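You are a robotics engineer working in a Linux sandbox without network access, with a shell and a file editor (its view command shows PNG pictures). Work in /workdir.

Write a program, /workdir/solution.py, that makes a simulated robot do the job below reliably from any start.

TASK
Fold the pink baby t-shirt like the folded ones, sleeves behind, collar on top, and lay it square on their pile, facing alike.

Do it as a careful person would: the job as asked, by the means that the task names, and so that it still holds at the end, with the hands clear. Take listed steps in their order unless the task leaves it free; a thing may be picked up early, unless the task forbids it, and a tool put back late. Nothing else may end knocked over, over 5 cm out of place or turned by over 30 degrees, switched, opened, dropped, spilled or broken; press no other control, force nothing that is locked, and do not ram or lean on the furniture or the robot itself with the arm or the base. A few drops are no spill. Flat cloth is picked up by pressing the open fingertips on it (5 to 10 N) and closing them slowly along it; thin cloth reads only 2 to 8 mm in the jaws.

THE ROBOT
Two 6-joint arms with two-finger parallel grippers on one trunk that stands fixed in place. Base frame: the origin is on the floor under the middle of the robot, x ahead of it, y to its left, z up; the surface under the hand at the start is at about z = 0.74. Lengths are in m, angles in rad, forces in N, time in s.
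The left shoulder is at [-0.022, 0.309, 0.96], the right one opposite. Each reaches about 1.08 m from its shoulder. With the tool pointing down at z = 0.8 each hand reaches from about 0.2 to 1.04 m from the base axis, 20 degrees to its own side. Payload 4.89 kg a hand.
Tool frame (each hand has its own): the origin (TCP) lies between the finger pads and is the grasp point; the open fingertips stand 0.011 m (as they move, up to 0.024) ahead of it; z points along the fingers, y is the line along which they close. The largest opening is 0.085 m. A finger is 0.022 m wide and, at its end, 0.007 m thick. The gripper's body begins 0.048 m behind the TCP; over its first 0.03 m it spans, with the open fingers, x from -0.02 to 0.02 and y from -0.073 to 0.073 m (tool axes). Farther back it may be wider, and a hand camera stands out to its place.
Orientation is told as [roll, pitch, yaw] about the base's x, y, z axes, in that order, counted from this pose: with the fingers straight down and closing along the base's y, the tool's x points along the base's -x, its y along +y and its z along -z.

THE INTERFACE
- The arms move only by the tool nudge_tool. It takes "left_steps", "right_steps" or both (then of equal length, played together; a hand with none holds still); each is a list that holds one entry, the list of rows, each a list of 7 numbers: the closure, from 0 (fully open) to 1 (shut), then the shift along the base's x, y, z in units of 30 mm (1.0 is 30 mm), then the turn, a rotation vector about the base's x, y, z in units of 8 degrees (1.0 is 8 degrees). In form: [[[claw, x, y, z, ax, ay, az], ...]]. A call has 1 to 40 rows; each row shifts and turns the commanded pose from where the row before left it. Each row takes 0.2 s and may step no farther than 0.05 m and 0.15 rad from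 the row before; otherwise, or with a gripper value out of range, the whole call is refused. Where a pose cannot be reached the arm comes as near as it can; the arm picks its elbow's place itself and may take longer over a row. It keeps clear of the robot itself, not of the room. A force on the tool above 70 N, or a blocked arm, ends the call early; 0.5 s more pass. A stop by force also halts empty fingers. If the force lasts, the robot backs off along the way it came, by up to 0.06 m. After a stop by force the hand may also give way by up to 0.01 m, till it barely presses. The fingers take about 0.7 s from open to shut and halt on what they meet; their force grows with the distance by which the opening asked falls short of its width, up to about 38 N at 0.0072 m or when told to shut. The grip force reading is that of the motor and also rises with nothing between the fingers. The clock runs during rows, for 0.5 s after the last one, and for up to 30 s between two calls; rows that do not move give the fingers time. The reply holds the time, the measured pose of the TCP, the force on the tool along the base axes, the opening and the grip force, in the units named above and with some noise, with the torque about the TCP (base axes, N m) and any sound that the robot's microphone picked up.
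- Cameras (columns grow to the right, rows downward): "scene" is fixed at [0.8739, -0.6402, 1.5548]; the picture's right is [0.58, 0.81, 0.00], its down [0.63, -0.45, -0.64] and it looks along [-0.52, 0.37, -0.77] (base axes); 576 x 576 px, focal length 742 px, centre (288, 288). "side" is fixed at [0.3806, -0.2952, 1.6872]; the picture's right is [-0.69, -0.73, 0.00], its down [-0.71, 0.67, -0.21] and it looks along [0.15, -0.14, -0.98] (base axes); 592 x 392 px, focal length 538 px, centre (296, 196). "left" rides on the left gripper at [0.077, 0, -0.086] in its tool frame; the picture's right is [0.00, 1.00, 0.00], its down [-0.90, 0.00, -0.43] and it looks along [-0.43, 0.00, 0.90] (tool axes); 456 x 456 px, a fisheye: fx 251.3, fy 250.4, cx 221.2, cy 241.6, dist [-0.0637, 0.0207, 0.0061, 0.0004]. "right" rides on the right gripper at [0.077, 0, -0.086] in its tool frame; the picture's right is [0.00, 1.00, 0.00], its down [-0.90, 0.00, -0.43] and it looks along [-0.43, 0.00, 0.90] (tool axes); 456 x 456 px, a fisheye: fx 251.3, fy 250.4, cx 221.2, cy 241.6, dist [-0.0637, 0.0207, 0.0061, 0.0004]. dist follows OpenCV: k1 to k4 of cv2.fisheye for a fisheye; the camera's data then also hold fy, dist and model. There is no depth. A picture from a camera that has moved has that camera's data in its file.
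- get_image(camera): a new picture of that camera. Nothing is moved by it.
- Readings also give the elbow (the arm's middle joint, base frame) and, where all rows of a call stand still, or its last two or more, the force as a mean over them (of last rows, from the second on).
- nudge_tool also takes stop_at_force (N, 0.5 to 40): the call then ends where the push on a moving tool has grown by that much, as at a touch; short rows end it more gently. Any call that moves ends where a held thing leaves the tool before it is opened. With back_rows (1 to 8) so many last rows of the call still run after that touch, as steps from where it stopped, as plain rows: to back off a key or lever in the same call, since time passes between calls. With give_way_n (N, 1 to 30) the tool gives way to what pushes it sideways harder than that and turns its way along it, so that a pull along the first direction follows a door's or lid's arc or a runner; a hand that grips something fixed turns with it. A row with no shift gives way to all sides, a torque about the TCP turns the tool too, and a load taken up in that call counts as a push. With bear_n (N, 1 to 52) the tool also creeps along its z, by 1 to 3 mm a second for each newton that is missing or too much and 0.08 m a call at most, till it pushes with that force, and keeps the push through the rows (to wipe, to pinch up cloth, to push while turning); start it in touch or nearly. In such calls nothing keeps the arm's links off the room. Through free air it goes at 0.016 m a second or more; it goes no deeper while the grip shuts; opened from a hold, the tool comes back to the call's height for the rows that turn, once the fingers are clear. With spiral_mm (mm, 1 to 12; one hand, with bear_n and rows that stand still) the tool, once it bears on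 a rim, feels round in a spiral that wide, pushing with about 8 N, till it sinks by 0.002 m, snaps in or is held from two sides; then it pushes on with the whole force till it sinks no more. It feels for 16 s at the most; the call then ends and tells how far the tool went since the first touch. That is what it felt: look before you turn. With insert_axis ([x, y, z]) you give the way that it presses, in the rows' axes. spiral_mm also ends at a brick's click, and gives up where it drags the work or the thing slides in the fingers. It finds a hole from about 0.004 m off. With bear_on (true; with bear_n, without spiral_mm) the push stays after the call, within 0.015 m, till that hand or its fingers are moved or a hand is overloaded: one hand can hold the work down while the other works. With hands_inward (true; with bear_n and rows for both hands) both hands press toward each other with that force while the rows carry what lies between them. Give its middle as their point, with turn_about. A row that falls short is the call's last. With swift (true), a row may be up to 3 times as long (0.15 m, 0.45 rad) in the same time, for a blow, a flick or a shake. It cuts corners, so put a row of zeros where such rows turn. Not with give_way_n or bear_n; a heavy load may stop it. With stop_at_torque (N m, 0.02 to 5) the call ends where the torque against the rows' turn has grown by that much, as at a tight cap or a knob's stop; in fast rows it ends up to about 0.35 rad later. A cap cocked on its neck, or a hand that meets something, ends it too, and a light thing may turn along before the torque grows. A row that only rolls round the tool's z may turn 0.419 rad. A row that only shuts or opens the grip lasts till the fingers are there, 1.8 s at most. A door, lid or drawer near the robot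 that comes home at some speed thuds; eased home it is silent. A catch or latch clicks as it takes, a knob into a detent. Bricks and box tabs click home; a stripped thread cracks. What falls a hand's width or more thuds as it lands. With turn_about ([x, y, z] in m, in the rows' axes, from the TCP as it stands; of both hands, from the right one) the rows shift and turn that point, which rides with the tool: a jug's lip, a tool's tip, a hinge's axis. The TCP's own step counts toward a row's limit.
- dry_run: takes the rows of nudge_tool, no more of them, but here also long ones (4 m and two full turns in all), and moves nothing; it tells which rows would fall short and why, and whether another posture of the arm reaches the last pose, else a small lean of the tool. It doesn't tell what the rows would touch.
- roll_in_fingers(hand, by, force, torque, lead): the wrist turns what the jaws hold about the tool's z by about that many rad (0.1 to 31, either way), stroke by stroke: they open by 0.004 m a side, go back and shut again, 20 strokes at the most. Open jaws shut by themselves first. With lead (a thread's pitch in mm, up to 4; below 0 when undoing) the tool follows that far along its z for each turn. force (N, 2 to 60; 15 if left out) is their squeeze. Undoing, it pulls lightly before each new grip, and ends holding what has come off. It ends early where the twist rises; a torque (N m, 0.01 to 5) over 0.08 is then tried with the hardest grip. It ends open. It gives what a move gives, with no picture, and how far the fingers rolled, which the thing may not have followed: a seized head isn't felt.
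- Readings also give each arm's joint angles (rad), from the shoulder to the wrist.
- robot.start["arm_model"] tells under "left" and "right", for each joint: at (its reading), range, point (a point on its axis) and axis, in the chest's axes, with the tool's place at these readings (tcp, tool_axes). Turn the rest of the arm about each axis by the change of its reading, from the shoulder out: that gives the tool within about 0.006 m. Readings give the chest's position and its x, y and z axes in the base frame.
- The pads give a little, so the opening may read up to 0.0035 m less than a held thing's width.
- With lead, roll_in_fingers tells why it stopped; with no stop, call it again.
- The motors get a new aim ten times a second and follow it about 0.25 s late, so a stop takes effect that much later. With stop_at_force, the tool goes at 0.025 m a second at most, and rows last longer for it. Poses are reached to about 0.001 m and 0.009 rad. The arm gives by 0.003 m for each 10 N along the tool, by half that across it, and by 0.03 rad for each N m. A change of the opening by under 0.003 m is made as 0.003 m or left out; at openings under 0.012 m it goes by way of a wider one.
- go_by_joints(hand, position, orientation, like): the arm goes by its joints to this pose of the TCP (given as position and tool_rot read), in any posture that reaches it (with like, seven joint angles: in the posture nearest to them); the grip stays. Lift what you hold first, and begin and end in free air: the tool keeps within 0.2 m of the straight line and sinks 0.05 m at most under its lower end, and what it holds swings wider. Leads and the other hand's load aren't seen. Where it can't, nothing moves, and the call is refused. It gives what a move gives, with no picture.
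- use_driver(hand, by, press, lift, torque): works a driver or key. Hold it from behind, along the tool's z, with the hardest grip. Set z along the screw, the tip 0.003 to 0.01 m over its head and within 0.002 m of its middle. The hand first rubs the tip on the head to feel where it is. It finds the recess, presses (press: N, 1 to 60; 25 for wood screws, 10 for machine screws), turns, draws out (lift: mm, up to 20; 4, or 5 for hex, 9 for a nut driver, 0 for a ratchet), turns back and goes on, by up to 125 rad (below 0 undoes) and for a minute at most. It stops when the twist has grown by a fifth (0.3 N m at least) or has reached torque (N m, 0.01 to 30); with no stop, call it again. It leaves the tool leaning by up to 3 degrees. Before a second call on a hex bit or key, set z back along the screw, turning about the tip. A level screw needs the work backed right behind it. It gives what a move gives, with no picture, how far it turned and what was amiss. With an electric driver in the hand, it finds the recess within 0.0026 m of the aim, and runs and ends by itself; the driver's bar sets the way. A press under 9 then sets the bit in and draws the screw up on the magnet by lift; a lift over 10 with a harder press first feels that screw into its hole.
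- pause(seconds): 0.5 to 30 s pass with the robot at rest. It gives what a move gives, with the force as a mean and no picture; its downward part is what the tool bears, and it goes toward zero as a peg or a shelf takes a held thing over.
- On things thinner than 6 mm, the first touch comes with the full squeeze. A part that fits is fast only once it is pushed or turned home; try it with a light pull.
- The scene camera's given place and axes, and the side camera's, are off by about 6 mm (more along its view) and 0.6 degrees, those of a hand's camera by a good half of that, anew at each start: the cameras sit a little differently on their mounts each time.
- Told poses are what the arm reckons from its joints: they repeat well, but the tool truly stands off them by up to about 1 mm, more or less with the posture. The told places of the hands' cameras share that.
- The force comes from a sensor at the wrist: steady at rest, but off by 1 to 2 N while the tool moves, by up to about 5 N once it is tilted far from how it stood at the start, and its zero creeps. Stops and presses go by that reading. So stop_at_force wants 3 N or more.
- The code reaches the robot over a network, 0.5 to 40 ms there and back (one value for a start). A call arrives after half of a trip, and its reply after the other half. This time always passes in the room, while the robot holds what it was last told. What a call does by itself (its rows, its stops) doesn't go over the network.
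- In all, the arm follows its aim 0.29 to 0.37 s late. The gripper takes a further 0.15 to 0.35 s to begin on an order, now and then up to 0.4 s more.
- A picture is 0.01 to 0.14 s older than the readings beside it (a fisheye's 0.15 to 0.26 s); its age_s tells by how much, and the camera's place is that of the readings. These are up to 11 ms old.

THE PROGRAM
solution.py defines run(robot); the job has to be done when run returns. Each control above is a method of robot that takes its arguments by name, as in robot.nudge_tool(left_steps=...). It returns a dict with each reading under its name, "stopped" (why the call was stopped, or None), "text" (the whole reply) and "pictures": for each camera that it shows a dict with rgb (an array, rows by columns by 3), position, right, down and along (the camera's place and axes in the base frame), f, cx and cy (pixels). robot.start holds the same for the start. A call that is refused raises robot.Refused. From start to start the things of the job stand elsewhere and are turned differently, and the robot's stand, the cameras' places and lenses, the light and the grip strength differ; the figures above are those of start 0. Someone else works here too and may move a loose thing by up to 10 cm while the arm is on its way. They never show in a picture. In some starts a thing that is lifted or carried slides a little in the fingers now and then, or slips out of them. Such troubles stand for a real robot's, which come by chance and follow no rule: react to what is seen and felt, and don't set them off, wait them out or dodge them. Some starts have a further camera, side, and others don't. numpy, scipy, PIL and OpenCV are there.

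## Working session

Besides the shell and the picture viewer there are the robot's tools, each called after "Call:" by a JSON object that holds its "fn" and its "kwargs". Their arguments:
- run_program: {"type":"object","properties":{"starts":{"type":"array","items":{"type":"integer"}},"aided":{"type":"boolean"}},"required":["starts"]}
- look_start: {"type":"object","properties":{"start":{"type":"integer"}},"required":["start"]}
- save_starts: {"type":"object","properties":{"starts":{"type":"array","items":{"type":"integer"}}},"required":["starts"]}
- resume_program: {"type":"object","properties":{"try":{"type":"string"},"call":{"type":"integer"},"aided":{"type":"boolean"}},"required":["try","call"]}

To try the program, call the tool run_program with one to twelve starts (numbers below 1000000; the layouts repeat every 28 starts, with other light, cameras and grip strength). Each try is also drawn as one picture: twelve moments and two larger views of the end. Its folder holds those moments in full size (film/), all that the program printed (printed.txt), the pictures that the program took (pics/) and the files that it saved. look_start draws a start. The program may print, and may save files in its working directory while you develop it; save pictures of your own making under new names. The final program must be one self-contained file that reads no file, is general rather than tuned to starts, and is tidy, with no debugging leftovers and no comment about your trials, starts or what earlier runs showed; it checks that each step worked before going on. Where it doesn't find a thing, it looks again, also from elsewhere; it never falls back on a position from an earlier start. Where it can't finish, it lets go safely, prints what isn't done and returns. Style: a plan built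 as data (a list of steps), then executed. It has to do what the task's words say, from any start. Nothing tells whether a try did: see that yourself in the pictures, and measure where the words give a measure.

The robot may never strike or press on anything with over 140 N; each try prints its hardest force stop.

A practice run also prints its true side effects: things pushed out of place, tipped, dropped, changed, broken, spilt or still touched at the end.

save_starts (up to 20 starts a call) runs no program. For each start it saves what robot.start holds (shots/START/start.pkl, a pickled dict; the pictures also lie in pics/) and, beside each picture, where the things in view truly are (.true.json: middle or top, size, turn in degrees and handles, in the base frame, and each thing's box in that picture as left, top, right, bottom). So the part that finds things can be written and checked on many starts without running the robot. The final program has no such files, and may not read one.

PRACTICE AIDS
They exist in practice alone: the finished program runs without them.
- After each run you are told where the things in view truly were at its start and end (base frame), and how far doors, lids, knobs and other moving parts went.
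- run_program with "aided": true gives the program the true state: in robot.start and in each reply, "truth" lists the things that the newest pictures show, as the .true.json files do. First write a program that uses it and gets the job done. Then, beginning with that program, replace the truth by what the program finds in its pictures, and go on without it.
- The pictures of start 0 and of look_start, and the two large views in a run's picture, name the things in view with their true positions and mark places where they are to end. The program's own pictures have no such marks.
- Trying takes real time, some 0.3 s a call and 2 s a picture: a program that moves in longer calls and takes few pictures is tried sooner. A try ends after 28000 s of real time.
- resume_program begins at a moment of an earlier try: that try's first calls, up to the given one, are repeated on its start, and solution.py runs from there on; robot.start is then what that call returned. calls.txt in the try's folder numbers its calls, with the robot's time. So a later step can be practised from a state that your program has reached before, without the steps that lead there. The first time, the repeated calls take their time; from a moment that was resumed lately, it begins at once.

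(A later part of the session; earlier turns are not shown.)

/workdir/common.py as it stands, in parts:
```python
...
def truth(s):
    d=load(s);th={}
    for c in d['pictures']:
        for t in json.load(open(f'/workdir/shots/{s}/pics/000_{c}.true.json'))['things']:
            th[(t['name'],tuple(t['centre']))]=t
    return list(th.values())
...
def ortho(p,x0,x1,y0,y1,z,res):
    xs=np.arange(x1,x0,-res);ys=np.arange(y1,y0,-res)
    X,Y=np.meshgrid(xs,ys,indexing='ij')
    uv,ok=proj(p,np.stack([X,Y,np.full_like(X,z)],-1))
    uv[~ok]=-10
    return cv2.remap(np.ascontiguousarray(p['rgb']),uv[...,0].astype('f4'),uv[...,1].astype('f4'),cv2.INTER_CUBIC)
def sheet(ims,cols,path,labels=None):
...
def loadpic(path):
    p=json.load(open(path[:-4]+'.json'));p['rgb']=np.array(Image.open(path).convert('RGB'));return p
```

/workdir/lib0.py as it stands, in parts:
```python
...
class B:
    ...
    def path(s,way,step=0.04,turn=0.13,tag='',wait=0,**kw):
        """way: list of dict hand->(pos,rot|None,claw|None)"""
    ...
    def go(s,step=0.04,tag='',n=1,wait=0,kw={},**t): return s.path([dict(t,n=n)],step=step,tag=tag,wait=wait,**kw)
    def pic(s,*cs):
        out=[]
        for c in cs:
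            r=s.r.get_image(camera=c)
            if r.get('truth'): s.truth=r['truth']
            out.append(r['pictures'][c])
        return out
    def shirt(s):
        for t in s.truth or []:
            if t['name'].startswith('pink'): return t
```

View /workdir/tmp/a.png

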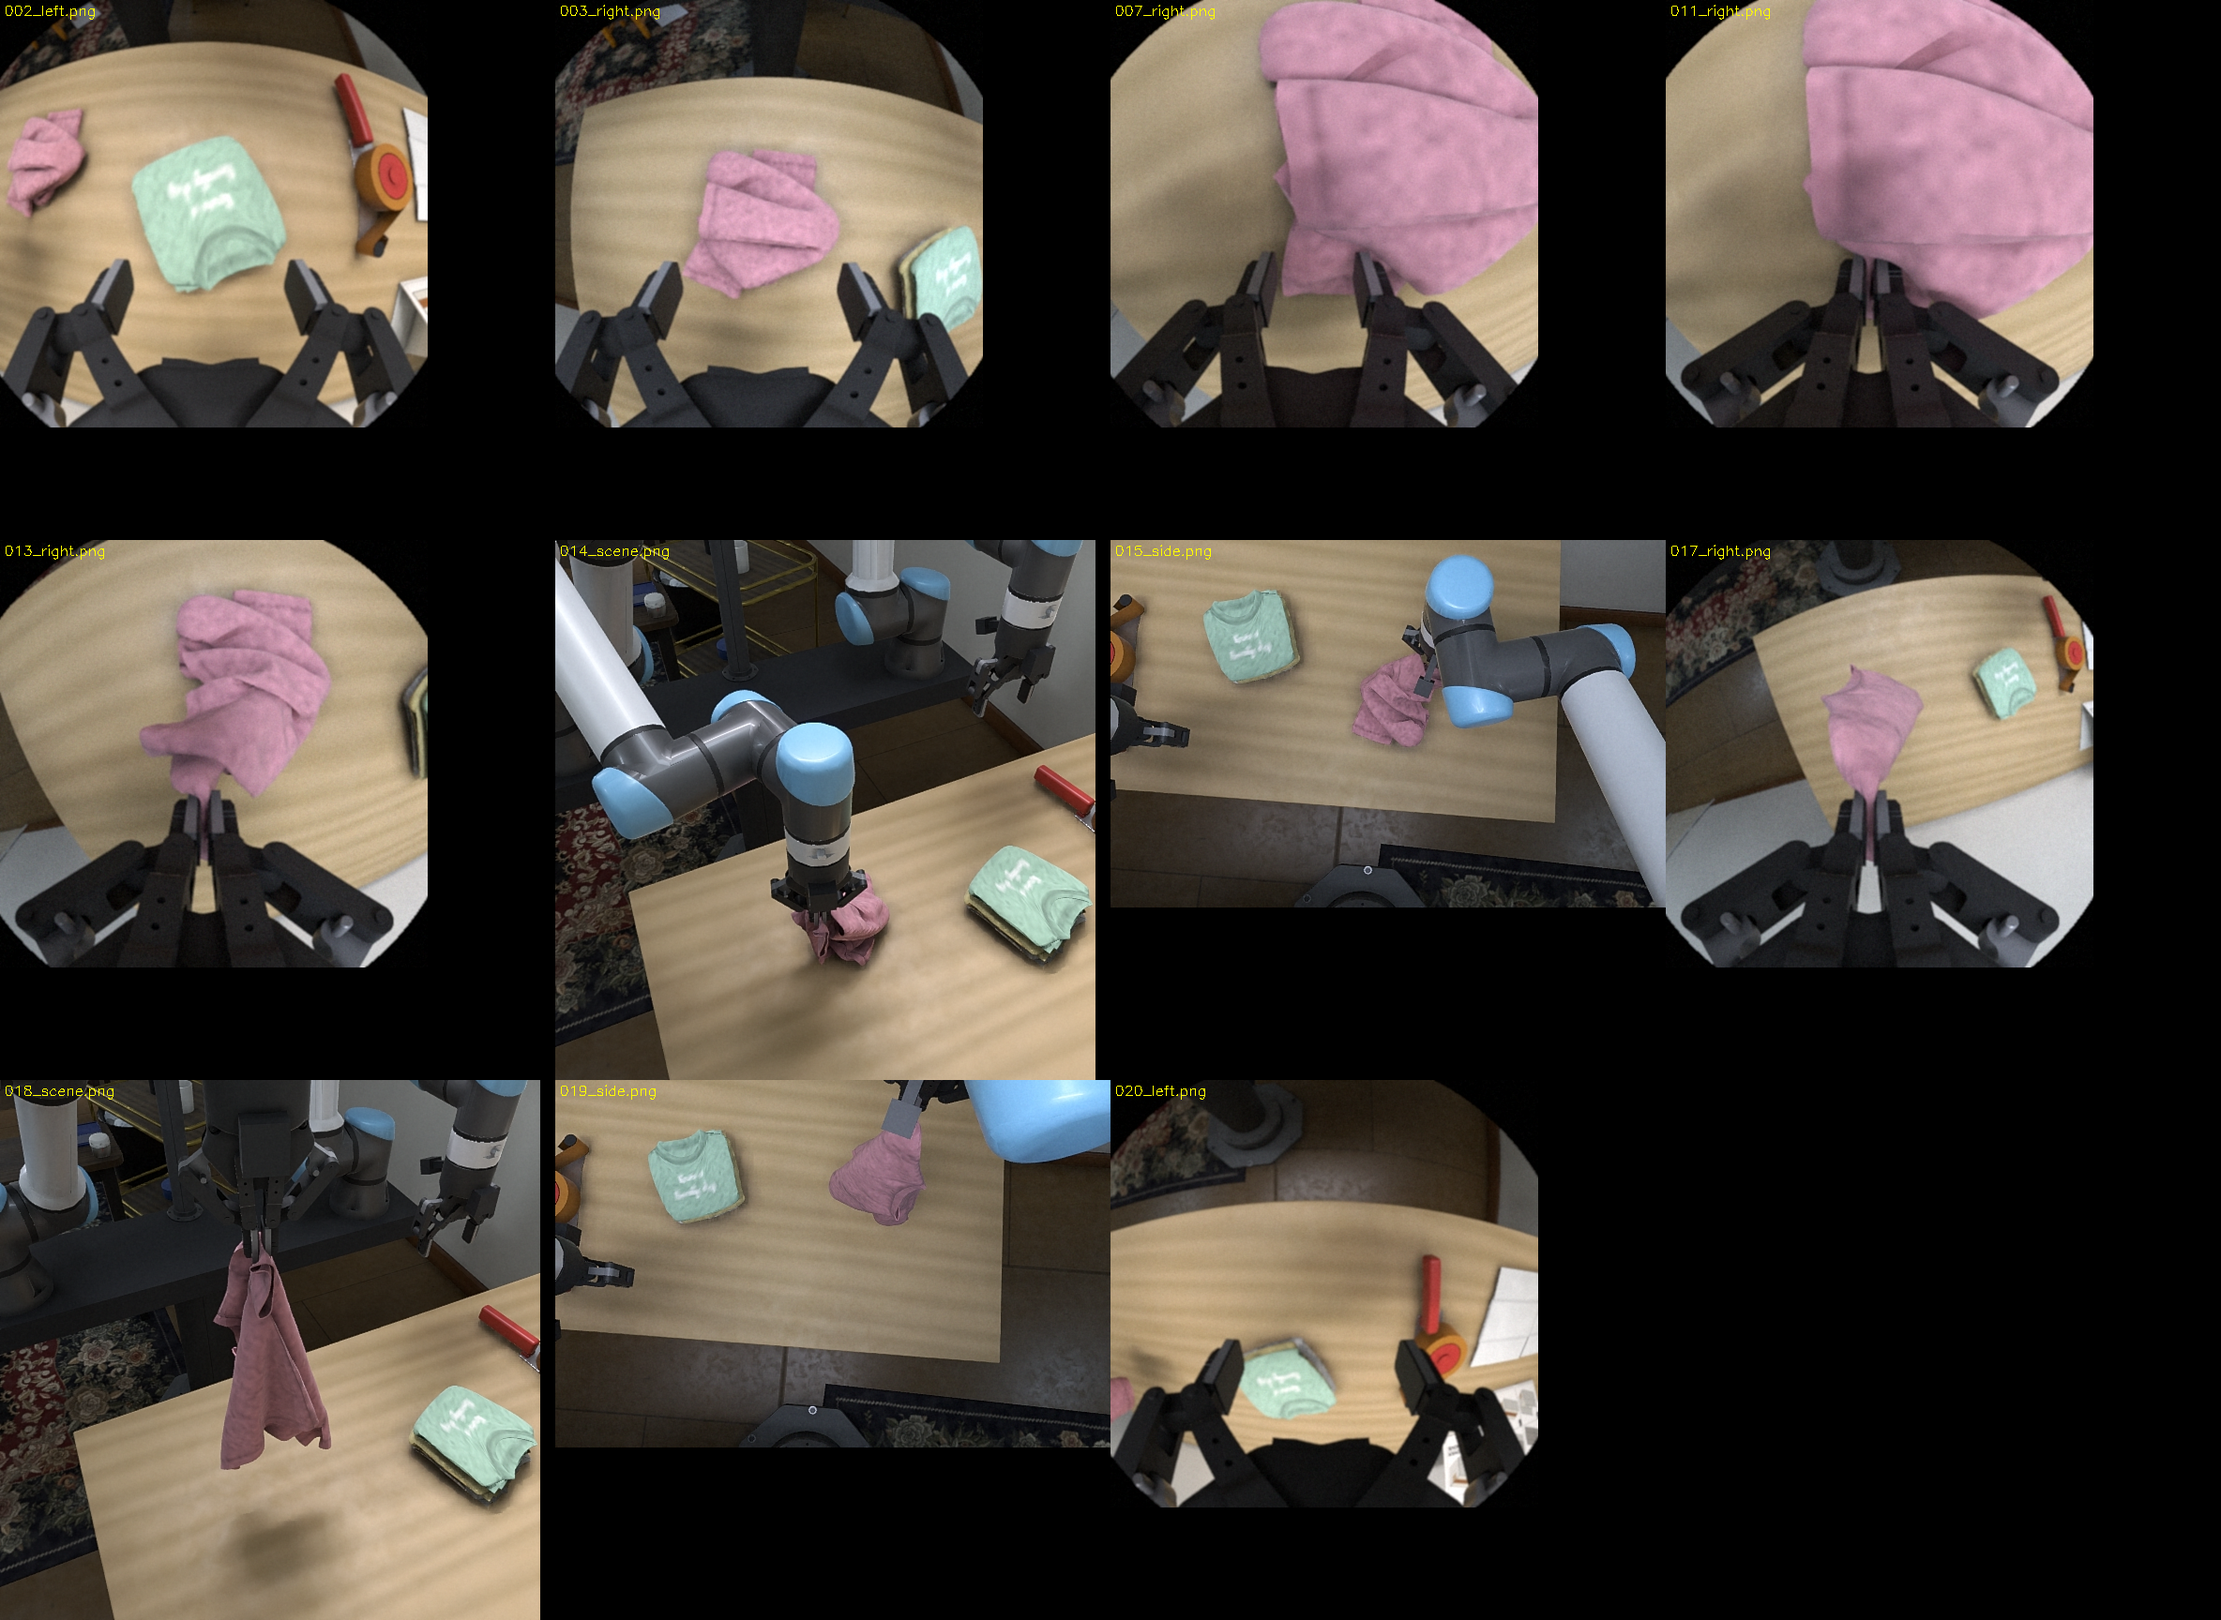

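```bash
cd /workdir; python3 -c "
from common import *
t=truth(9)[0];c=t['centre'];ims=[]
for f in ['003_right','000_side','000_scene']:
    o=ortho(loadpic(f'runs/004_start9/pics/{f}.png'),c[0]-.14,c[0]+.14,c[1]-.14,c[1]+.14,0.744,0.0007)
    for i,q in enumerate(t['own_corners']+[t['neck']]):
        u=int((c[1]+.14-q[1])/.0007);v=int((c[0]+.14-q[0])/.0007)
        cv2.circle(o,(u,v),2,(0,0,255),-1);cv2.putText(o,'0123N'[i],(u+3,v),0,.5,(0,0,255),1)
    ims.append(o)
sheet(ims,3,'tmp/a.png')"
```

```text
(no output)
```

View /workdir/tmp/a.png

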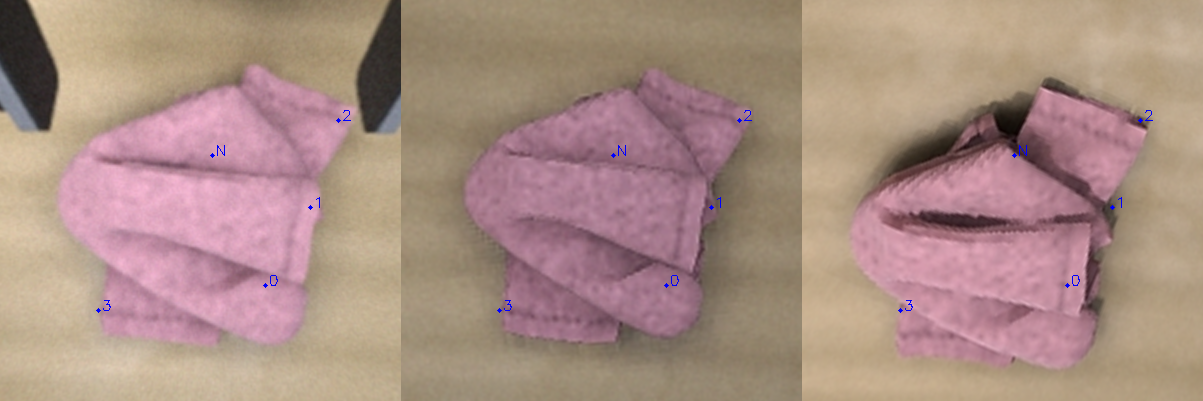

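```bash
cd /workdir; cat lib0.py > solution.py; cat >> solution.py <<'E'
def run(robot):
    b=B(robot); D=np.radians
    L=[0.561,0.012];R=[0.703,-0.126]
    b.go(left=([*L,0.86],D(-5),0.5),right=([*R,0.86],D(-27),0.5))
    b.go(left=([*L,0.769],),right=([*R,0.769],),step=0.02)
    b.go(left=(None,None,.5),right=(None,None,.5),n=3,kw=dict(bear_n=7))
    b.go(left=(None,None,1.0),right=(None,None,1.0),n=6,wait=2,kw=dict(bear_n=7))
    b.path([dict(left=([0.57,0.03,0.85],),right=([0.70,-0.14,0.85],)),dict(left=([0.62,0.10,1.15],D(-90)),right=([0.62,-0.20,1.15],D(-90)))],wait=3)
    b.pic('scene');print(b.shirt())
    b.go(left=([0.62,0.12,1.15],),right=([0.62,-0.22,1.15],),wait=2)
    b.pic('scene');print(b.shirt())
    b.go(left=([0.62,0.13,1.15],),right=([0.62,-0.23,1.15],),wait=2)
    b.pic('scene','left','right');print(b.shirt())
E
cat > view.py <<'E'
import sys,glob
from common import *
run=glob.glob(f'/workdir/runs/{int(sys.argv[1]):03d}_*')[0]
sz=int(sys.argv[2]) if len(sys.argv)>2 else 400
f=sorted(glob.glob(run+'/pics/*.png'));f=[x for x in f if '/000_' not in x]
if len(sys.argv)>3: f=eval('f['+sys.argv[3]+']')
def fit(x):
    a=np.array(Image.open(x).convert('RGB'));k=sz/max(a.shape[:2]);return cv2.resize(a,None,fx=k,fy=k,interpolation=cv2.INTER_AREA)
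sheet([fit(x) for x in f],min(len(f),1600//sz),'/workdir/tmp/a.png',[x.split('/')[-1][:-4] for x in f])
E
```

```text
(no output)
```

Call:
{"fn": "run_program", "kwargs": {"starts": [9], "aided": true}}

```text
start 9: the program ran to its end; ended at 17 s after 12 calls; force stops 0; side effects: baby shirt is still touched; picture: runs/005_start9/film.png
truly, at the start (base frame, m): pink baby t-shirt middle [0.643, -0.044, 0.76], its own corners (two of the hem, then the upper outer ends) [[0.583, -0.09, 0.741], [0.638, -0.121, 0.744], [0.699, -0.141, 0.741], [0.566, 0.027, 0.743]], the middle of its top edge [0.674, -0.053, 0.741], 28% lying open; folded baby t-shirt middle [0.739, 0.24, 0.79], turned -67.0 degrees; folded baby t-shirt middle [0.743, 0.237, 0.77], turned -66.0 degrees; folded baby t-shirt middle [0.746, 0.246, 0.75], turned -68.0 degrees; red tape gun middle [0.639, 0.514, 0.769], turned 10.0 degrees
truly, at the end (base frame, m): pink baby t-shirt middle [0.618, -0.059, 1.051], its own corners (two of the hem, then the upper outer ends) [[0.621, 0.047, 0.886], [0.602, -0.193, 0.92], [0.619, -0.232, 1.124], [0.621, 0.124, 1.13]], the middle of its top edge [0.642, -0.063, 1.046], 19% lying open; folded baby t-shirt middle [0.739, 0.24, 0.79], turned -67.0 degrees; folded baby t-shirt middle [0.743, 0.237, 0.77], turned -66.0 degrees; folded baby t-shirt middle [0.746, 0.246, 0.75], turned -68.0 degrees
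 t=2.3 wall=2 | l [0.5615, 0.0118, 0.8604] [0.005, -0.003, -0.086] F[0.2, 0.0, -0.6] o=0.0428 g=0.0 | r [0.7029, -0.126, 0.8604] [0.0, 0.004, -0.471] F[0.1, -0.1, 0.7] o=0.0424 g=0.0 None
 t=4.0 wall=4 | l [0.56, 0.0117, 0.7685] [0.003, -0.001, -0.086] F[-0.1, 0.2, 0.1] o=0.0428 g=0.1 | r [0.7032, -0.126, 0.7688] [0.003, 0.002, -0.47] F[0.1, -0.3, 0.8] o=0.0424 g=0.0 None
 t=5.3 wall=11 | l [0.5599, 0.0115, 0.7632] [-0.002, -0.003, -0.086] F[-0.7, 0.4, 5.6] o=0.0428 g=1.1 | r [0.7033, -0.1256, 0.7648] [0.009, 0.002, -0.469] F[-1.3, 0.0, 7.1] o=0.0424 g=0.9 None
 t=9.8 wall=41 | l [0.5605, 0.011, 0.7656] [-0.002, -0.007, -0.086] F[1.1, -0.8, 6.0] o=0.0032 g=40.2 | r [0.7032, -0.1255, 0.7669] [0.003, -0.004, -0.47] F[0.6, 0.4, 6.3] o=0.0036 g=41.4 None
 t=14.1 wall=71 | l [0.6202, 0.1006, 1.1464] [0.004, 0.007, -1.571] F[0.2, -0.4, -0.8] o=0.0032 g=40.1 | r [0.6191, -0.2004, 1.1463] [-0.006, 0.004, -1.571] F[-0.3, -0.5, 0.2] o=0.0032 g=41.9 None
{'name': 'pink baby t-shirt', 'centre': [0.616, -0.067, 1.059], 'corners': [[0.568, -0.157, 1.033], [0.634, -0.208, 1.093], [0.62, 0.111, 1.122], [0.6, 0.103, 1.089]], 'top_z': 1.143, 'own_corners': [[0.582, -0.051, 0.92], [0.604, -0.194, 1.055], [0.618, -0.203, 1.12], [0.621, 0.094, 1.126]], 'lies_open': 0.27, 'neck': [0.667, -0.073, 1.023]}
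 t=15.5 wall=80 | l [0.6199, 0.1197, 1.1499] [0.004, 0.007, -1.569] F[-0.2, -0.8, -1.0] o=0.0032 g=39.5 | r [0.6196, -0.2201, 1.1502] [-0.006, 0.004, -1.571] F[0.0, 0.5, 0.3] o=0.0032 g=41.8 None
{'name': 'pink baby t-shirt', 'centre': [0.618, -0.065, 1.056], 'corners': [[0.604, 0.121, 1.091], [0.594, -0.213, 0.983], [0.655, -0.214, 1.121], [0.619, 0.13, 1.126]], 'top_z': 1.147, 'own_corners': [[0.622, 0.011, 0.889], [0.604, -0.214, 0.983], [0.619, -0.223, 1.124], [0.621, 0.113, 1.13]], 'lies_open': 0.26, 'neck': [0.674, -0.07, 1.052]}
 t=16.8 wall=88 | l [0.6202, 0.1304, 1.1501] [0.004, 0.005, -1.569] F[-0.3, -0.8, -0.4] o=0.0032 g=39.6 | r [0.6201, -0.2296, 1.1503] [-0.006, 0.004, -1.571] F[0.5, 0.1, -0.1] o=0.0032 g=42.0 None
{'name': 'pink baby t-shirt', 'centre': [0.618, -0.059, 1.051], 'corners': [[0.619, -0.247, 1.132], [0.619, -0.247, 1.132], [0.62, 0.141, 1.126], [0.62, 0.141, 1.126]], 'top_z': 1.147, 'own_corners': [[0.621, 0.046, 0.886], [0.603, -0.192, 0.92], [0.619, -0.232, 1.124], [0.621, 0.124, 1.13]], 'lies_open': 0.19, 'neck': [0.642, -0.063, 1.046]}
```

```bash
cd /workdir; python3 view.py 5 400; cut -c1-260 runs/005*/printed.txt | head -6; cat runs/005*/calls.txt
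```

```text
 t=2.3 wall=2 | l [0.5615, 0.0118, 0.8604] [0.005, -0.003, -0.086] F[0.2, 0.0, -0.6] o=0.0428 g=0.0 | r [0.7029, -0.126, 0.8604] [0.0, 0.004, -0.471] F[0.1, -0.1, 0.7] o=0.0424 g=0.0 None
 t=4.0 wall=4 | l [0.56, 0.0117, 0.7685] [0.003, -0.001, -0.086] F[-0.1, 0.2, 0.1] o=0.0428 g=0.1 | r [0.7032, -0.126, 0.7688] [0.003, 0.002, -0.47] F[0.1, -0.3, 0.8] o=0.0424 g=0.0 None
 t=5.3 wall=11 | l [0.5599, 0.0115, 0.7632] [-0.002, -0.003, -0.086] F[-0.7, 0.4, 5.6] o=0.0428 g=1.1 | r [0.7033, -0.1256, 0.7648] [0.009, 0.002, -0.469] F[-1.3, 0.0, 7.1] o=0.0424 g=0.9 None
 t=9.8 wall=41 | l [0.5605, 0.011, 0.7656] [-0.002, -0.007, -0.086] F[1.1, -0.8, 6.0] o=0.0032 g=40.2 | r [0.7032, -0.1255, 0.7669] [0.003, -0.004, -0.47] F[0.6, 0.4, 6.3] o=0.0036 g=41.4 None
 t=14.1 wall=71 | l [0.6202, 0.1006, 1.1464] [0.004, 0.007, -1.571] F[0.2, -0.4, -0.8] o=0.0032 g=40.1 | r [0.6191, -0.2004, 1.1463] [-0.006, 0.004, -1.571] F[-0.3, -0.5, 0.2] o=0.0032 g=41.9 None
{'name': 'pink baby t-shirt', 'centre': [0.616, -0.067, 1.059], 'corners': [[0.568, -0.157, 1.033], [0.634, -0.208, 1.093], [0.62, 0.111, 1.122], [0.6, 0.103, 1.089]], 'top_z': 1.143, 'own_corners': [[0.582, -0.051, 0.92], [0.604, -0.194, 1.055], [0.618, -0.20
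1 2.3 s nudge_tool
2 4.0 s nudge_tool
3 5.3 s nudge_tool
4 9.8 s nudge_tool
5 14.1 s nudge_tool
6 14.2 s get_image
7 15.5 s nudge_tool
8 15.5 s get_image
9 16.8 s nudge_tool
10 16.9 s get_image
11 16.9 s get_image
12 16.9 s get_image
```

View /workdir/tmp/a.png

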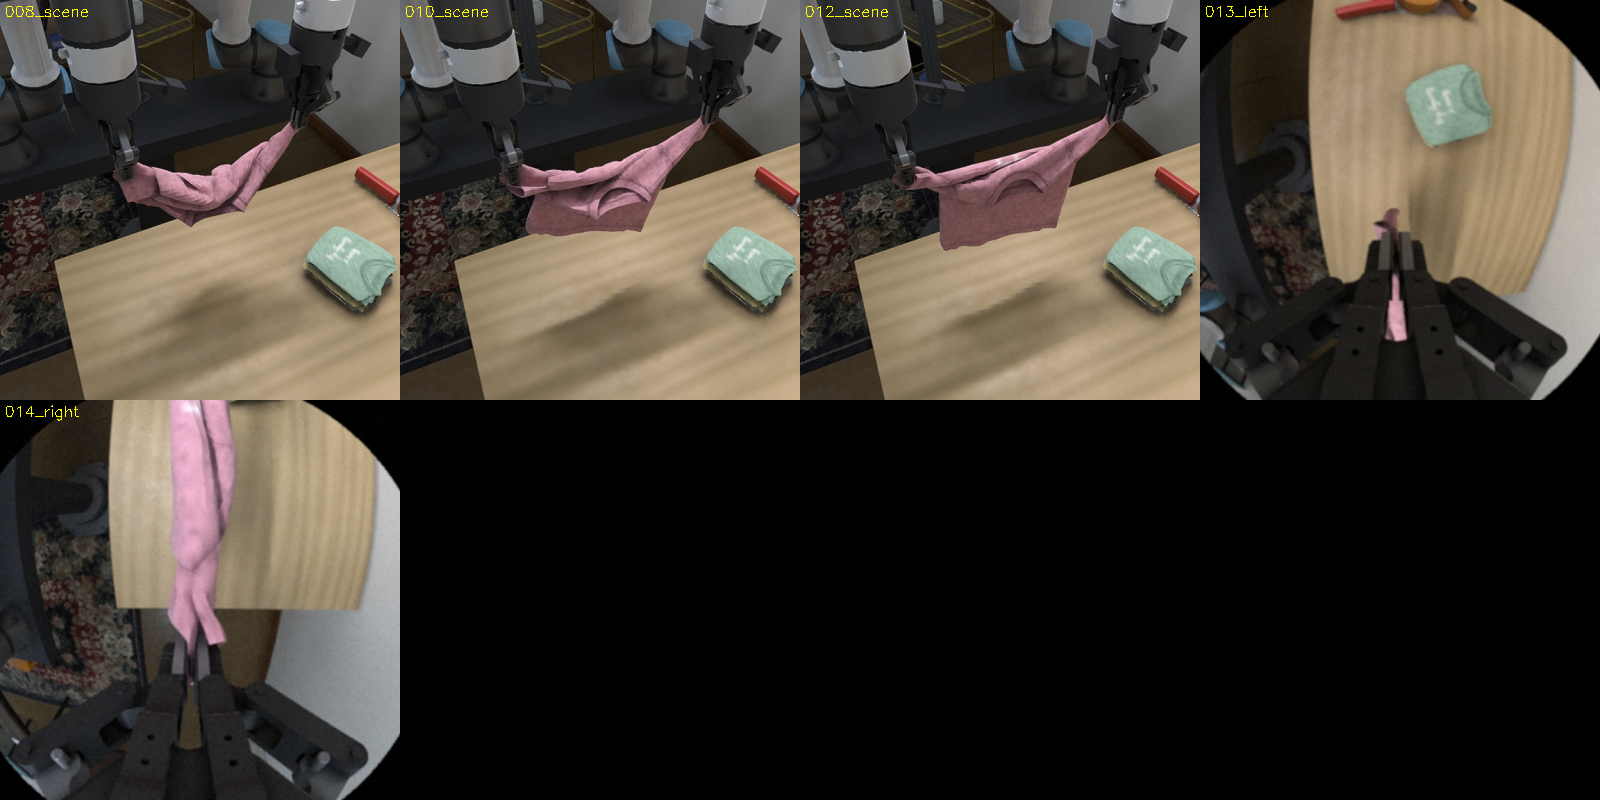

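```bash
cd /workdir; cat lib0.py > solution.py; cat >> solution.py <<'E'
def run(robot):
    b=B(robot); D=np.radians
    def both(x,z,w=0.19,y=-0.12,**k): return dict(left=([x,y+w,z],),right=([x,y-w,z],),**k)
    b.path([both(0.83,1.06)],wait=3)
    b.pic('scene');print(b.shirt())
    b.path([both(0.83,1.0),both(0.62,0.80),both(0.54,0.775)],step=0.025)
    b.pic('scene');print(b.shirt())
    b.go(left=(None,None,.5),right=(None,None,.5),n=2,wait=2)
    b.path([both(0.54,0.86),dict(left=([0.5,0.3,1.0],0.0),right=([0.63,-0.12,1.0],[0,0.3,0],0))])
    b.pic('scene','right');print(b.shirt())
E
```

```text
(no output)
```

Call:
{"fn": "resume_program", "kwargs": {"try": "005_start9", "call": 9, "aided": true}}

```text
start 9: the program ran to its end; ended at 30 s after 8 calls; force stops 0; side effects: none; picture: runs/006_start9/film.png
truly, at the start (base frame, m): pink baby t-shirt middle [0.643, -0.044, 0.76], its own corners (two of the hem, then the upper outer ends) [[0.583, -0.09, 0.741], [0.638, -0.121, 0.744], [0.699, -0.141, 0.741], [0.566, 0.027, 0.743]], the middle of its top edge [0.674, -0.053, 0.741], 28% lying open; folded baby t-shirt middle [0.739, 0.24, 0.79], turned -67.0 degrees; folded baby t-shirt middle [0.743, 0.237, 0.77], turned -66.0 degrees; folded baby t-shirt middle [0.746, 0.246, 0.75], turned -68.0 degrees; red tape gun middle [0.639, 0.514, 0.769], turned 10.0 degrees
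truly, at the end (base frame, m): pink baby t-shirt middle [0.595, -0.133, 0.748], its own corners (two of the hem, then the upper outer ends) [[0.742, -0.012, 0.749], [0.724, -0.268, 0.746], [0.539, -0.317, 0.743], [0.542, 0.056, 0.756]], the middle of its top edge [0.611, -0.137, 0.746], 62% lying open; folded baby t-shirt middle [0.739, 0.24, 0.79], turned -67.0 degrees; folded baby t-shirt middle [0.743, 0.237, 0.77], turned -66.0 degrees; folded baby t-shirt middle [0.746, 0.246, 0.75], turned -68.0 degrees; red tape gun middle [0.639, 0.514, 0.769], turned 10.0 degrees
 t=19.5 wall=16 | l [0.8291, 0.0698, 1.0596] [0.003, 0.006, -1.569] F[-0.3, -1.0, -0.8] o=0.0032 g=39.2 | r [0.8303, -0.3103, 1.0598] [-0.003, 0.003, -1.571] F[-0.4, 0.9, 0.4] o=0.0032 g=41.8 None
{'name': 'pink baby t-shirt', 'centre': [0.827, -0.129, 0.972], 'corners': [[0.829, 0.08, 1.036], [0.83, -0.328, 1.041], [0.83, -0.328, 1.041], [0.829, 0.08, 1.043]], 'top_z': 1.057, 'own_corners': [[0.829, -0.019, 0.813], [0.823, -0.257, 0.836], [0.829, -0.312, 1.034], [0.83, 0.063, 1.04]], 'lies_open': 0.19, 'neck': [0.853, -0.13, 0.967]}
 t=24.1 wall=45 | l [0.5402, 0.0703, 0.7741] [0.003, 0.006, -1.569] F[0.5, -1.1, 0.1] o=0.0032 g=39.7 | r [0.5397, -0.3098, 0.7749] [-0.003, 0.003, -1.571] F[0.5, 0.7, 0.3] o=0.0032 g=41.8 None
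{'name': 'pink baby t-shirt', 'centre': [0.596, -0.128, 0.748], 'corners': [[0.538, -0.328, 0.757], [0.723, -0.265, 0.747], [0.748, -0.011, 0.75], [0.54, 0.08, 0.75]], 'top_z': 0.772, 'own_corners': [[0.748, -0.011, 0.75], [0.723, -0.265, 0.747], [0.538, -0.312, 0.749], [0.541, 0.064, 0.754]], 'lies_open': 0.6, 'neck': [0.612, -0.132, 0.746]}
 t=26.2 wall=56 | l [0.54, 0.0703, 0.774] [0.003, 0.006, -1.569] F[0.3, -0.5, -0.3] o=0.0424 g=0.1 | r [0.5398, -0.3098, 0.7749] [-0.003, 0.003, -1.571] F[0.6, 0.2, 0.2] o=0.0424 g=0.1 None
 t=30.2 wall=63 | l [0.4997, 0.3003, 1.0005] [-0.004, 0.003, -0.002] F[0.3, -0.3, -0.5] o=0.0424 g=0.1 | r [0.63, -0.1204, 0.9999] [-0.002, 0.304, -0.003] F[0.7, -0.4, -0.8] o=0.0852 g=0.1 None
{'name': 'pink baby t-shirt', 'centre': [0.595, -0.133, 0.748], 'corners': [[0.539, -0.317, 0.743], [0.724, -0.268, 0.746], [0.742, -0.012, 0.749], [0.534, 0.068, 0.753]], 'top_z': 0.77, 'own_corners': [[0.742, -0.012, 0.749], [0.724, -0.268, 0.746], [0.539, -0.317, 0.743], [0.542, 0.056, 0.756]], 'lies_open': 0.62, 'neck': [0.611, -0.137, 0.746]}
```

```bash
cd /workdir; python3 view.py 6 400 -4:; cat runs/006*/calls.txt
```

```text
1 2.3 s nudge_tool
2 4.0 s nudge_tool
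3 5.3 s nudge_tool
4 9.8 s nudge_tool
5 14.1 s nudge_tool
6 14.2 s get_image
7 15.5 s nudge_tool
8 15.5 s get_image
9 16.8 s nudge_tool
10 19.5 s nudge_tool
11 19.6 s get_image
12 24.1 s nudge_tool
13 24.1 s get_image
14 26.2 s nudge_tool
15 30.2 s nudge_tool
16 30.2 s get_image
17 30.2 s get_image
```

View /workdir/tmp/a.png

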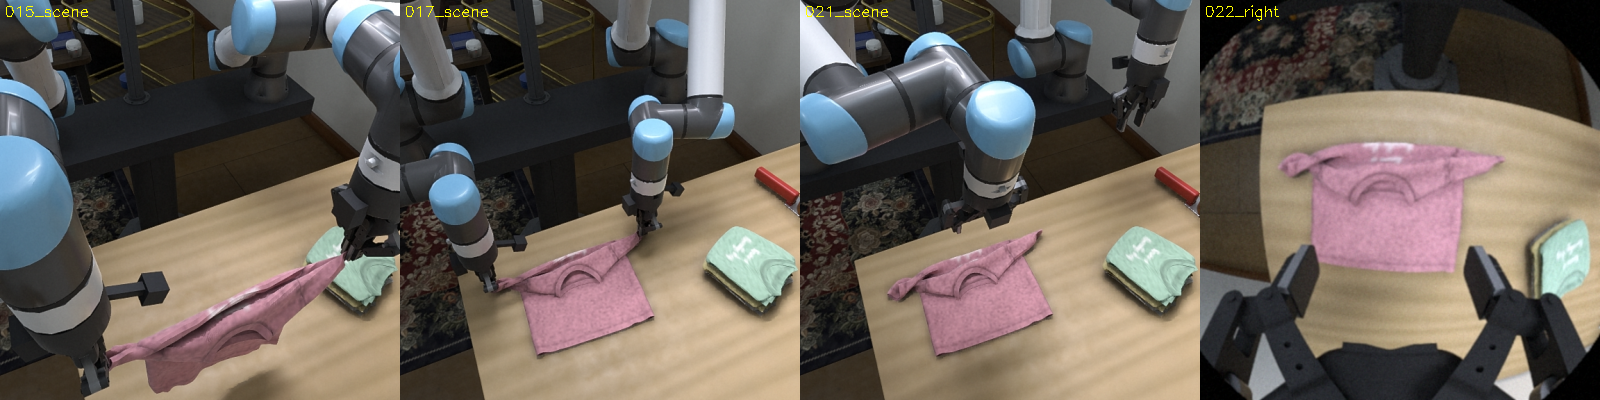

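```bash
cd /workdir; cat lib0.py > solution.py; cat >> solution.py <<'E'
def run(robot):
    b=B(robot); D=np.radians
    L=[0.742-0.012,-0.012-0.016];R=[0.724-0.010,-0.268+0.018]
    b.go(left=([*L,0.83],D(-90),0.55),right=([*R,0.83],D(-90),0.55))
    b.go(left=([*L,0.767],),right=([*R,0.767],),step=0.02)
    b.pic('right')
    b.go(left=(None,None,1.0),right=(None,None,1.0),n=6,wait=1,kw=dict(bear_n=6))
    def both(x,z,w=0.112,y=-0.13,**k): return dict(left=([x,y+w,z],),right=([x,y-w,z],),**k)
    b.path([both(0.70,0.82),both(0.50,1.14)],wait=3)
    b.pic('scene');print(b.shirt())
    b.path([both(0.47,1.08),both(0.74,0.81),both(0.82,0.775)],step=0.03)
    b.go(left=(None,None,.5),right=(None,None,.5),n=2,wait=1)
    b.path([both(0.82,0.86),dict(left=([0.5,0.3,1.0],0.0),right=([0.68,-0.12,1.0],[0,0.3,0],0))])
    b.pic('scene','right');print(b.shirt())
E
```

```text
(no output)
```

Call:
{"fn": "resume_program", "kwargs": {"try": "006_start9", "call": 15, "aided": true}}

```text
start 9: the program ran to its end; ended at 55 s after 11 calls; force stops 0; side effects: none; picture: runs/007_start9/film.png
truly, at the start (base frame, m): pink baby t-shirt middle [0.643, -0.044, 0.76], its own corners (two of the hem, then the upper outer ends) [[0.583, -0.09, 0.741], [0.638, -0.121, 0.744], [0.699, -0.141, 0.741], [0.566, 0.027, 0.743]], the middle of its top edge [0.674, -0.053, 0.741], 28% lying open; folded baby t-shirt middle [0.739, 0.24, 0.79], turned -67.0 degrees; folded baby t-shirt middle [0.743, 0.237, 0.77], turned -66.0 degrees; folded baby t-shirt middle [0.746, 0.246, 0.75], turned -68.0 degrees; red tape gun middle [0.639, 0.514, 0.769], turned 10.0 degrees
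truly, at the end (base frame, m): pink baby t-shirt middle [0.665, -0.138, 0.745], its own corners (two of the hem, then the upper outer ends) [[0.832, 0.0, 0.748], [0.843, -0.256, 0.747], [0.606, -0.285, 0.741], [0.596, 0.023, 0.741]], the middle of its top edge [0.51, -0.15, 0.742], 93% lying open; folded baby t-shirt middle [0.739, 0.24, 0.79], turned -67.0 degrees; folded baby t-shirt middle [0.743, 0.237, 0.77], turned -66.0 degrees; folded baby t-shirt middle [0.746, 0.246, 0.75], turned -68.0 degrees; red tape gun middle [0.639, 0.514, 0.769], turned 10.0 degrees
 t=34.4 wall=5 | l [0.7302, -0.0281, 0.8308] [0.005, -0.002, -1.567] F[-0.6, -0.1, -0.8] o=0.0392 g=0.0 | r [0.7143, -0.2505, 0.8295] [0.005, -0.004, -1.571] F[-0.7, 0.1, 0.1] o=0.038 g=0.1 None
 t=35.9 wall=8 | l [0.7304, -0.0281, 0.7671] [0.005, 0.0, -1.567] F[-0.2, -0.2, 0.4] o=0.0392 g=0.0 | r [0.7144, -0.25, 0.7675] [0.005, -0.004, -1.571] F[0.7, 0.0, 0.8] o=0.038 g=0.0 None
 t=39.4 wall=29 | l [0.7305, -0.0284, 0.7651] [0.004, -0.004, -1.569] F[-1.1, 0.5, 5.8] o=0.0024 g=41.6 | r [0.7147, -0.2498, 0.7672] [0.002, -0.004, -1.571] F[-0.5, -0.6, 6.3] o=0.0036 g=41.4 None
 t=43.1 wall=52 | l [0.4998, -0.0177, 1.1369] [0.004, -0.004, -1.569] F[-0.1, -0.2, -1.0] o=0.0024 g=41.8 | r [0.4992, -0.2424, 1.1374] [0.002, -0.004, -1.571] F[0.3, -0.5, -0.6] o=0.0032 g=40.1 None
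{'name': 'pink baby t-shirt', 'centre': [0.504, -0.138, 0.954], 'corners': [[0.477, -0.001, 0.84], [0.484, -0.3, 0.86], [0.535, -0.279, 0.863], [0.536, 0.018, 0.86]], 'top_z': 1.128, 'own_corners': [[0.5, 0.0, 1.119], [0.501, -0.258, 1.117], [0.525, -0.288, 0.855], [0.53, 0.012, 0.853]], 'lies_open': 0.14, 'neck': [0.509, -0.147, 0.802]}
 t=48.6 wall=94 | l [0.8198, -0.0188, 0.7748] [0.004, -0.004, -1.569] F[-0.6, 0.3, -0.4] o=0.0024 g=41.3 | r [0.8211, -0.242, 0.7745] [0.002, -0.004, -1.571] F[-0.4, -0.1, 0.1] o=0.0032 g=40.1 None
 t=50.5 wall=116 | l [0.8203, -0.0191, 0.7745] [0.002, -0.004, -1.569] F[-0.6, 0.6, -0.7] o=0.0424 g=0.0 | r [0.8211, -0.242, 0.7745] [0.002, -0.004, -1.571] F[-0.4, 0.1, 0.5] o=0.0424 g=0.1 None
 t=54.4 wall=127 | l [0.4995, 0.3003, 1.0005] [-0.005, -0.005, 0.003] F[-0.1, -0.5, -0.6] o=0.0424 g=0.2 | r [0.6793, -0.12, 1.0006] [0.002, 0.295, 0.005] F[-0.1, 0.5, -1.2] o=0.0852 g=0.0 None
{'name': 'pink baby t-shirt', 'centre': [0.665, -0.138, 0.745], 'corners': [[0.546, 0.004, 0.755], [0.566, -0.299, 0.753], [0.843, -0.256, 0.747], [0.832, 0.0, 0.748]], 'top_z': 0.771, 'own_corners': [[0.832, 0.0, 0.748], [0.843, -0.256, 0.747], [0.606, -0.285, 0.741], [0.596, 0.023, 0.741]], 'lies_open': 0.93, 'neck': [0.51, -0.15, 0.742]}
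```

```bash
cd /workdir; python3 view.py 7 400 -4:; tail -3 runs/007*/calls.txt
```

```text
24 54.4 s nudge_tool
25 54.5 s get_image
26 54.5 s get_image
```

View /workdir/tmp/a.png

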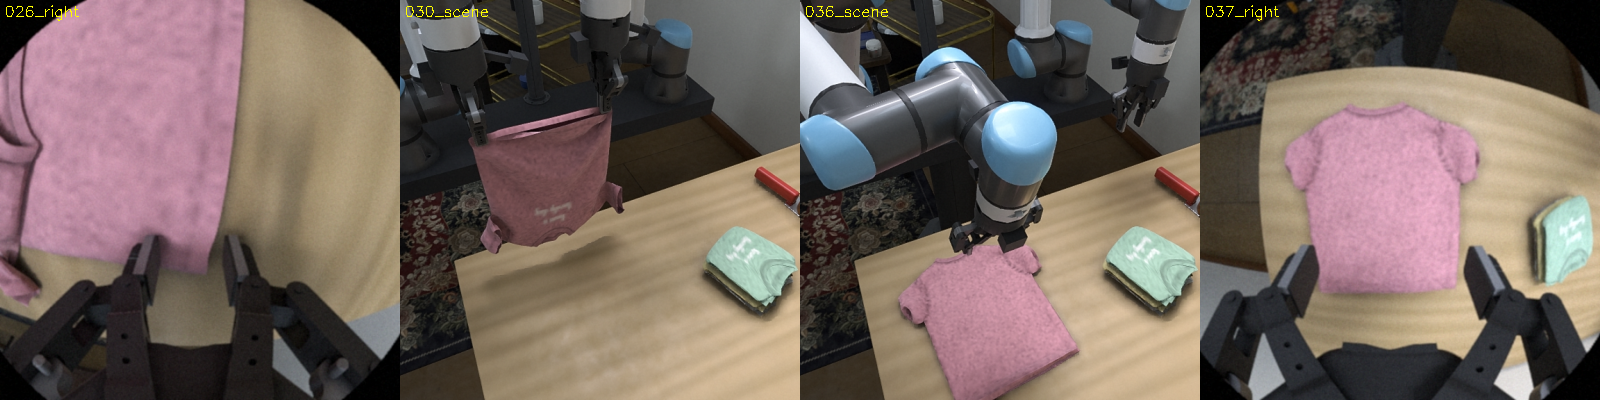

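```bash
cd /workdir; cat >> common.py <<'E'
def grid(o,x1,y1,res,step=0.05):
    o=o.copy()
    for x in np.arange(np.floor(x1/step)*step,x1-o.shape[0]*res,-step):
        v=int((x1-x)/res);cv2.line(o,(0,v),(6,v),(255,0,0));cv2.putText(o,f'{x:.2f}',(8,v+4),0,.35,(255,0,0),1)
    for y in np.arange(np.floor(y1/step)*step,y1-o.shape[1]*res,-step):
        u=int((y1-y)/res);cv2.line(o,(u,o.shape[0]-6),(u,o.shape[0]),(255,0,0));cv2.putText(o,f'{y:.2f}',(u-14,o.shape[0]-9),0,.35,(255,0,0),1)
    return o
def og(p,c,half,z=0.744,res=0.001):
    if isinstance(p,str): p=loadpic(p)
    return grid(ortho(p,c[0]-half,c[0]+half,c[1]-half,c[1]+half,z,res),c[0]+half,c[1]+half,res)
E
python3 -c "
from common import *
sheet([og('runs/007_start9/pics/037_right.png',(.67,-.13),.22,res=.0008),og('runs/007_start9/pics/036_scene.png',(.67,-.13),.22,res=.0008),og('runs/004_start9/pics/002_left.png',(.74,.24),.15,0.8,res=.0008)],3,'tmp/a.png')"
```

```text
(no output)
```

View /workdir/tmp/a.png

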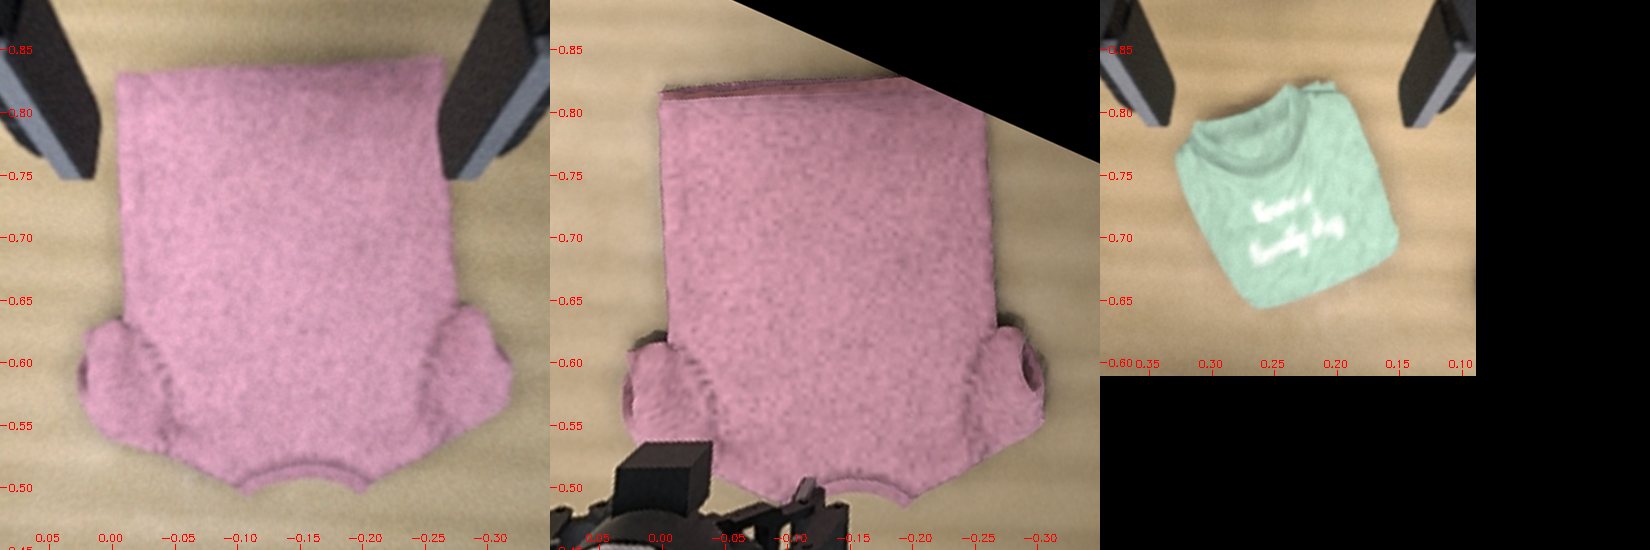

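```bash
cd /workdir; cat lib0.py > solution.py; cat >> solution.py <<'E'
def run(robot):
    b=B(robot); D=np.radians
    O=np.array([.837,-.131]);a=np.array([-.998,-.061]);n=np.array([-.061,.998]);yaw=.061
    def P(s,t,h): return np.array([*(O+a*s+n*t),0.74+h])
    def pose(s,t,h,lean=0):
        R=Rot.from_rotvec(np.array([*a,0])*lean)*Rot.from_euler('z',yaw)
        return (P(s,t,h)+R.apply([0,0,0.024]),R)
    def fold(s,t0,side,lean,F=0.078):
        r=abs(t0)-F
        p,R=pose(s,t0,0.05); b.path([dict(right=(p,R,0.62)),dict(right=pose(s,t0,0.003),step=0.02)])
        b.go(right=(None,None,1.0),n=5,wait=1,kw=dict(bear_n=6))
        W=[]
        for th in np.linspace(0,np.pi,8)[1:]:
            W.append(dict(right=pose(s,side*(F+r*np.cos(th)),0.004+0.8*r*np.sin(th)+0.006*th/np.pi,-side*lean*th/np.pi)))
        b.path(W,step=0.02);b.pic('scene')
        b.go(right=(None,None,.7),n=2,wait=1)
        b.path([dict(right=pose(s,side*(F-r-0.01),0.06,-side*lean)),dict(right=([0.68,-0.12,0.95],[0,0.3,0]))])
        b.pic('right')
    fold(0.17,-0.127,-1,D(25))
    fold(0.03,0.127,1,0)
    fold(0.24,0.15,1,D(25))
    b.pic('scene');print(b.shirt())
E
```

```text
(no output)
```

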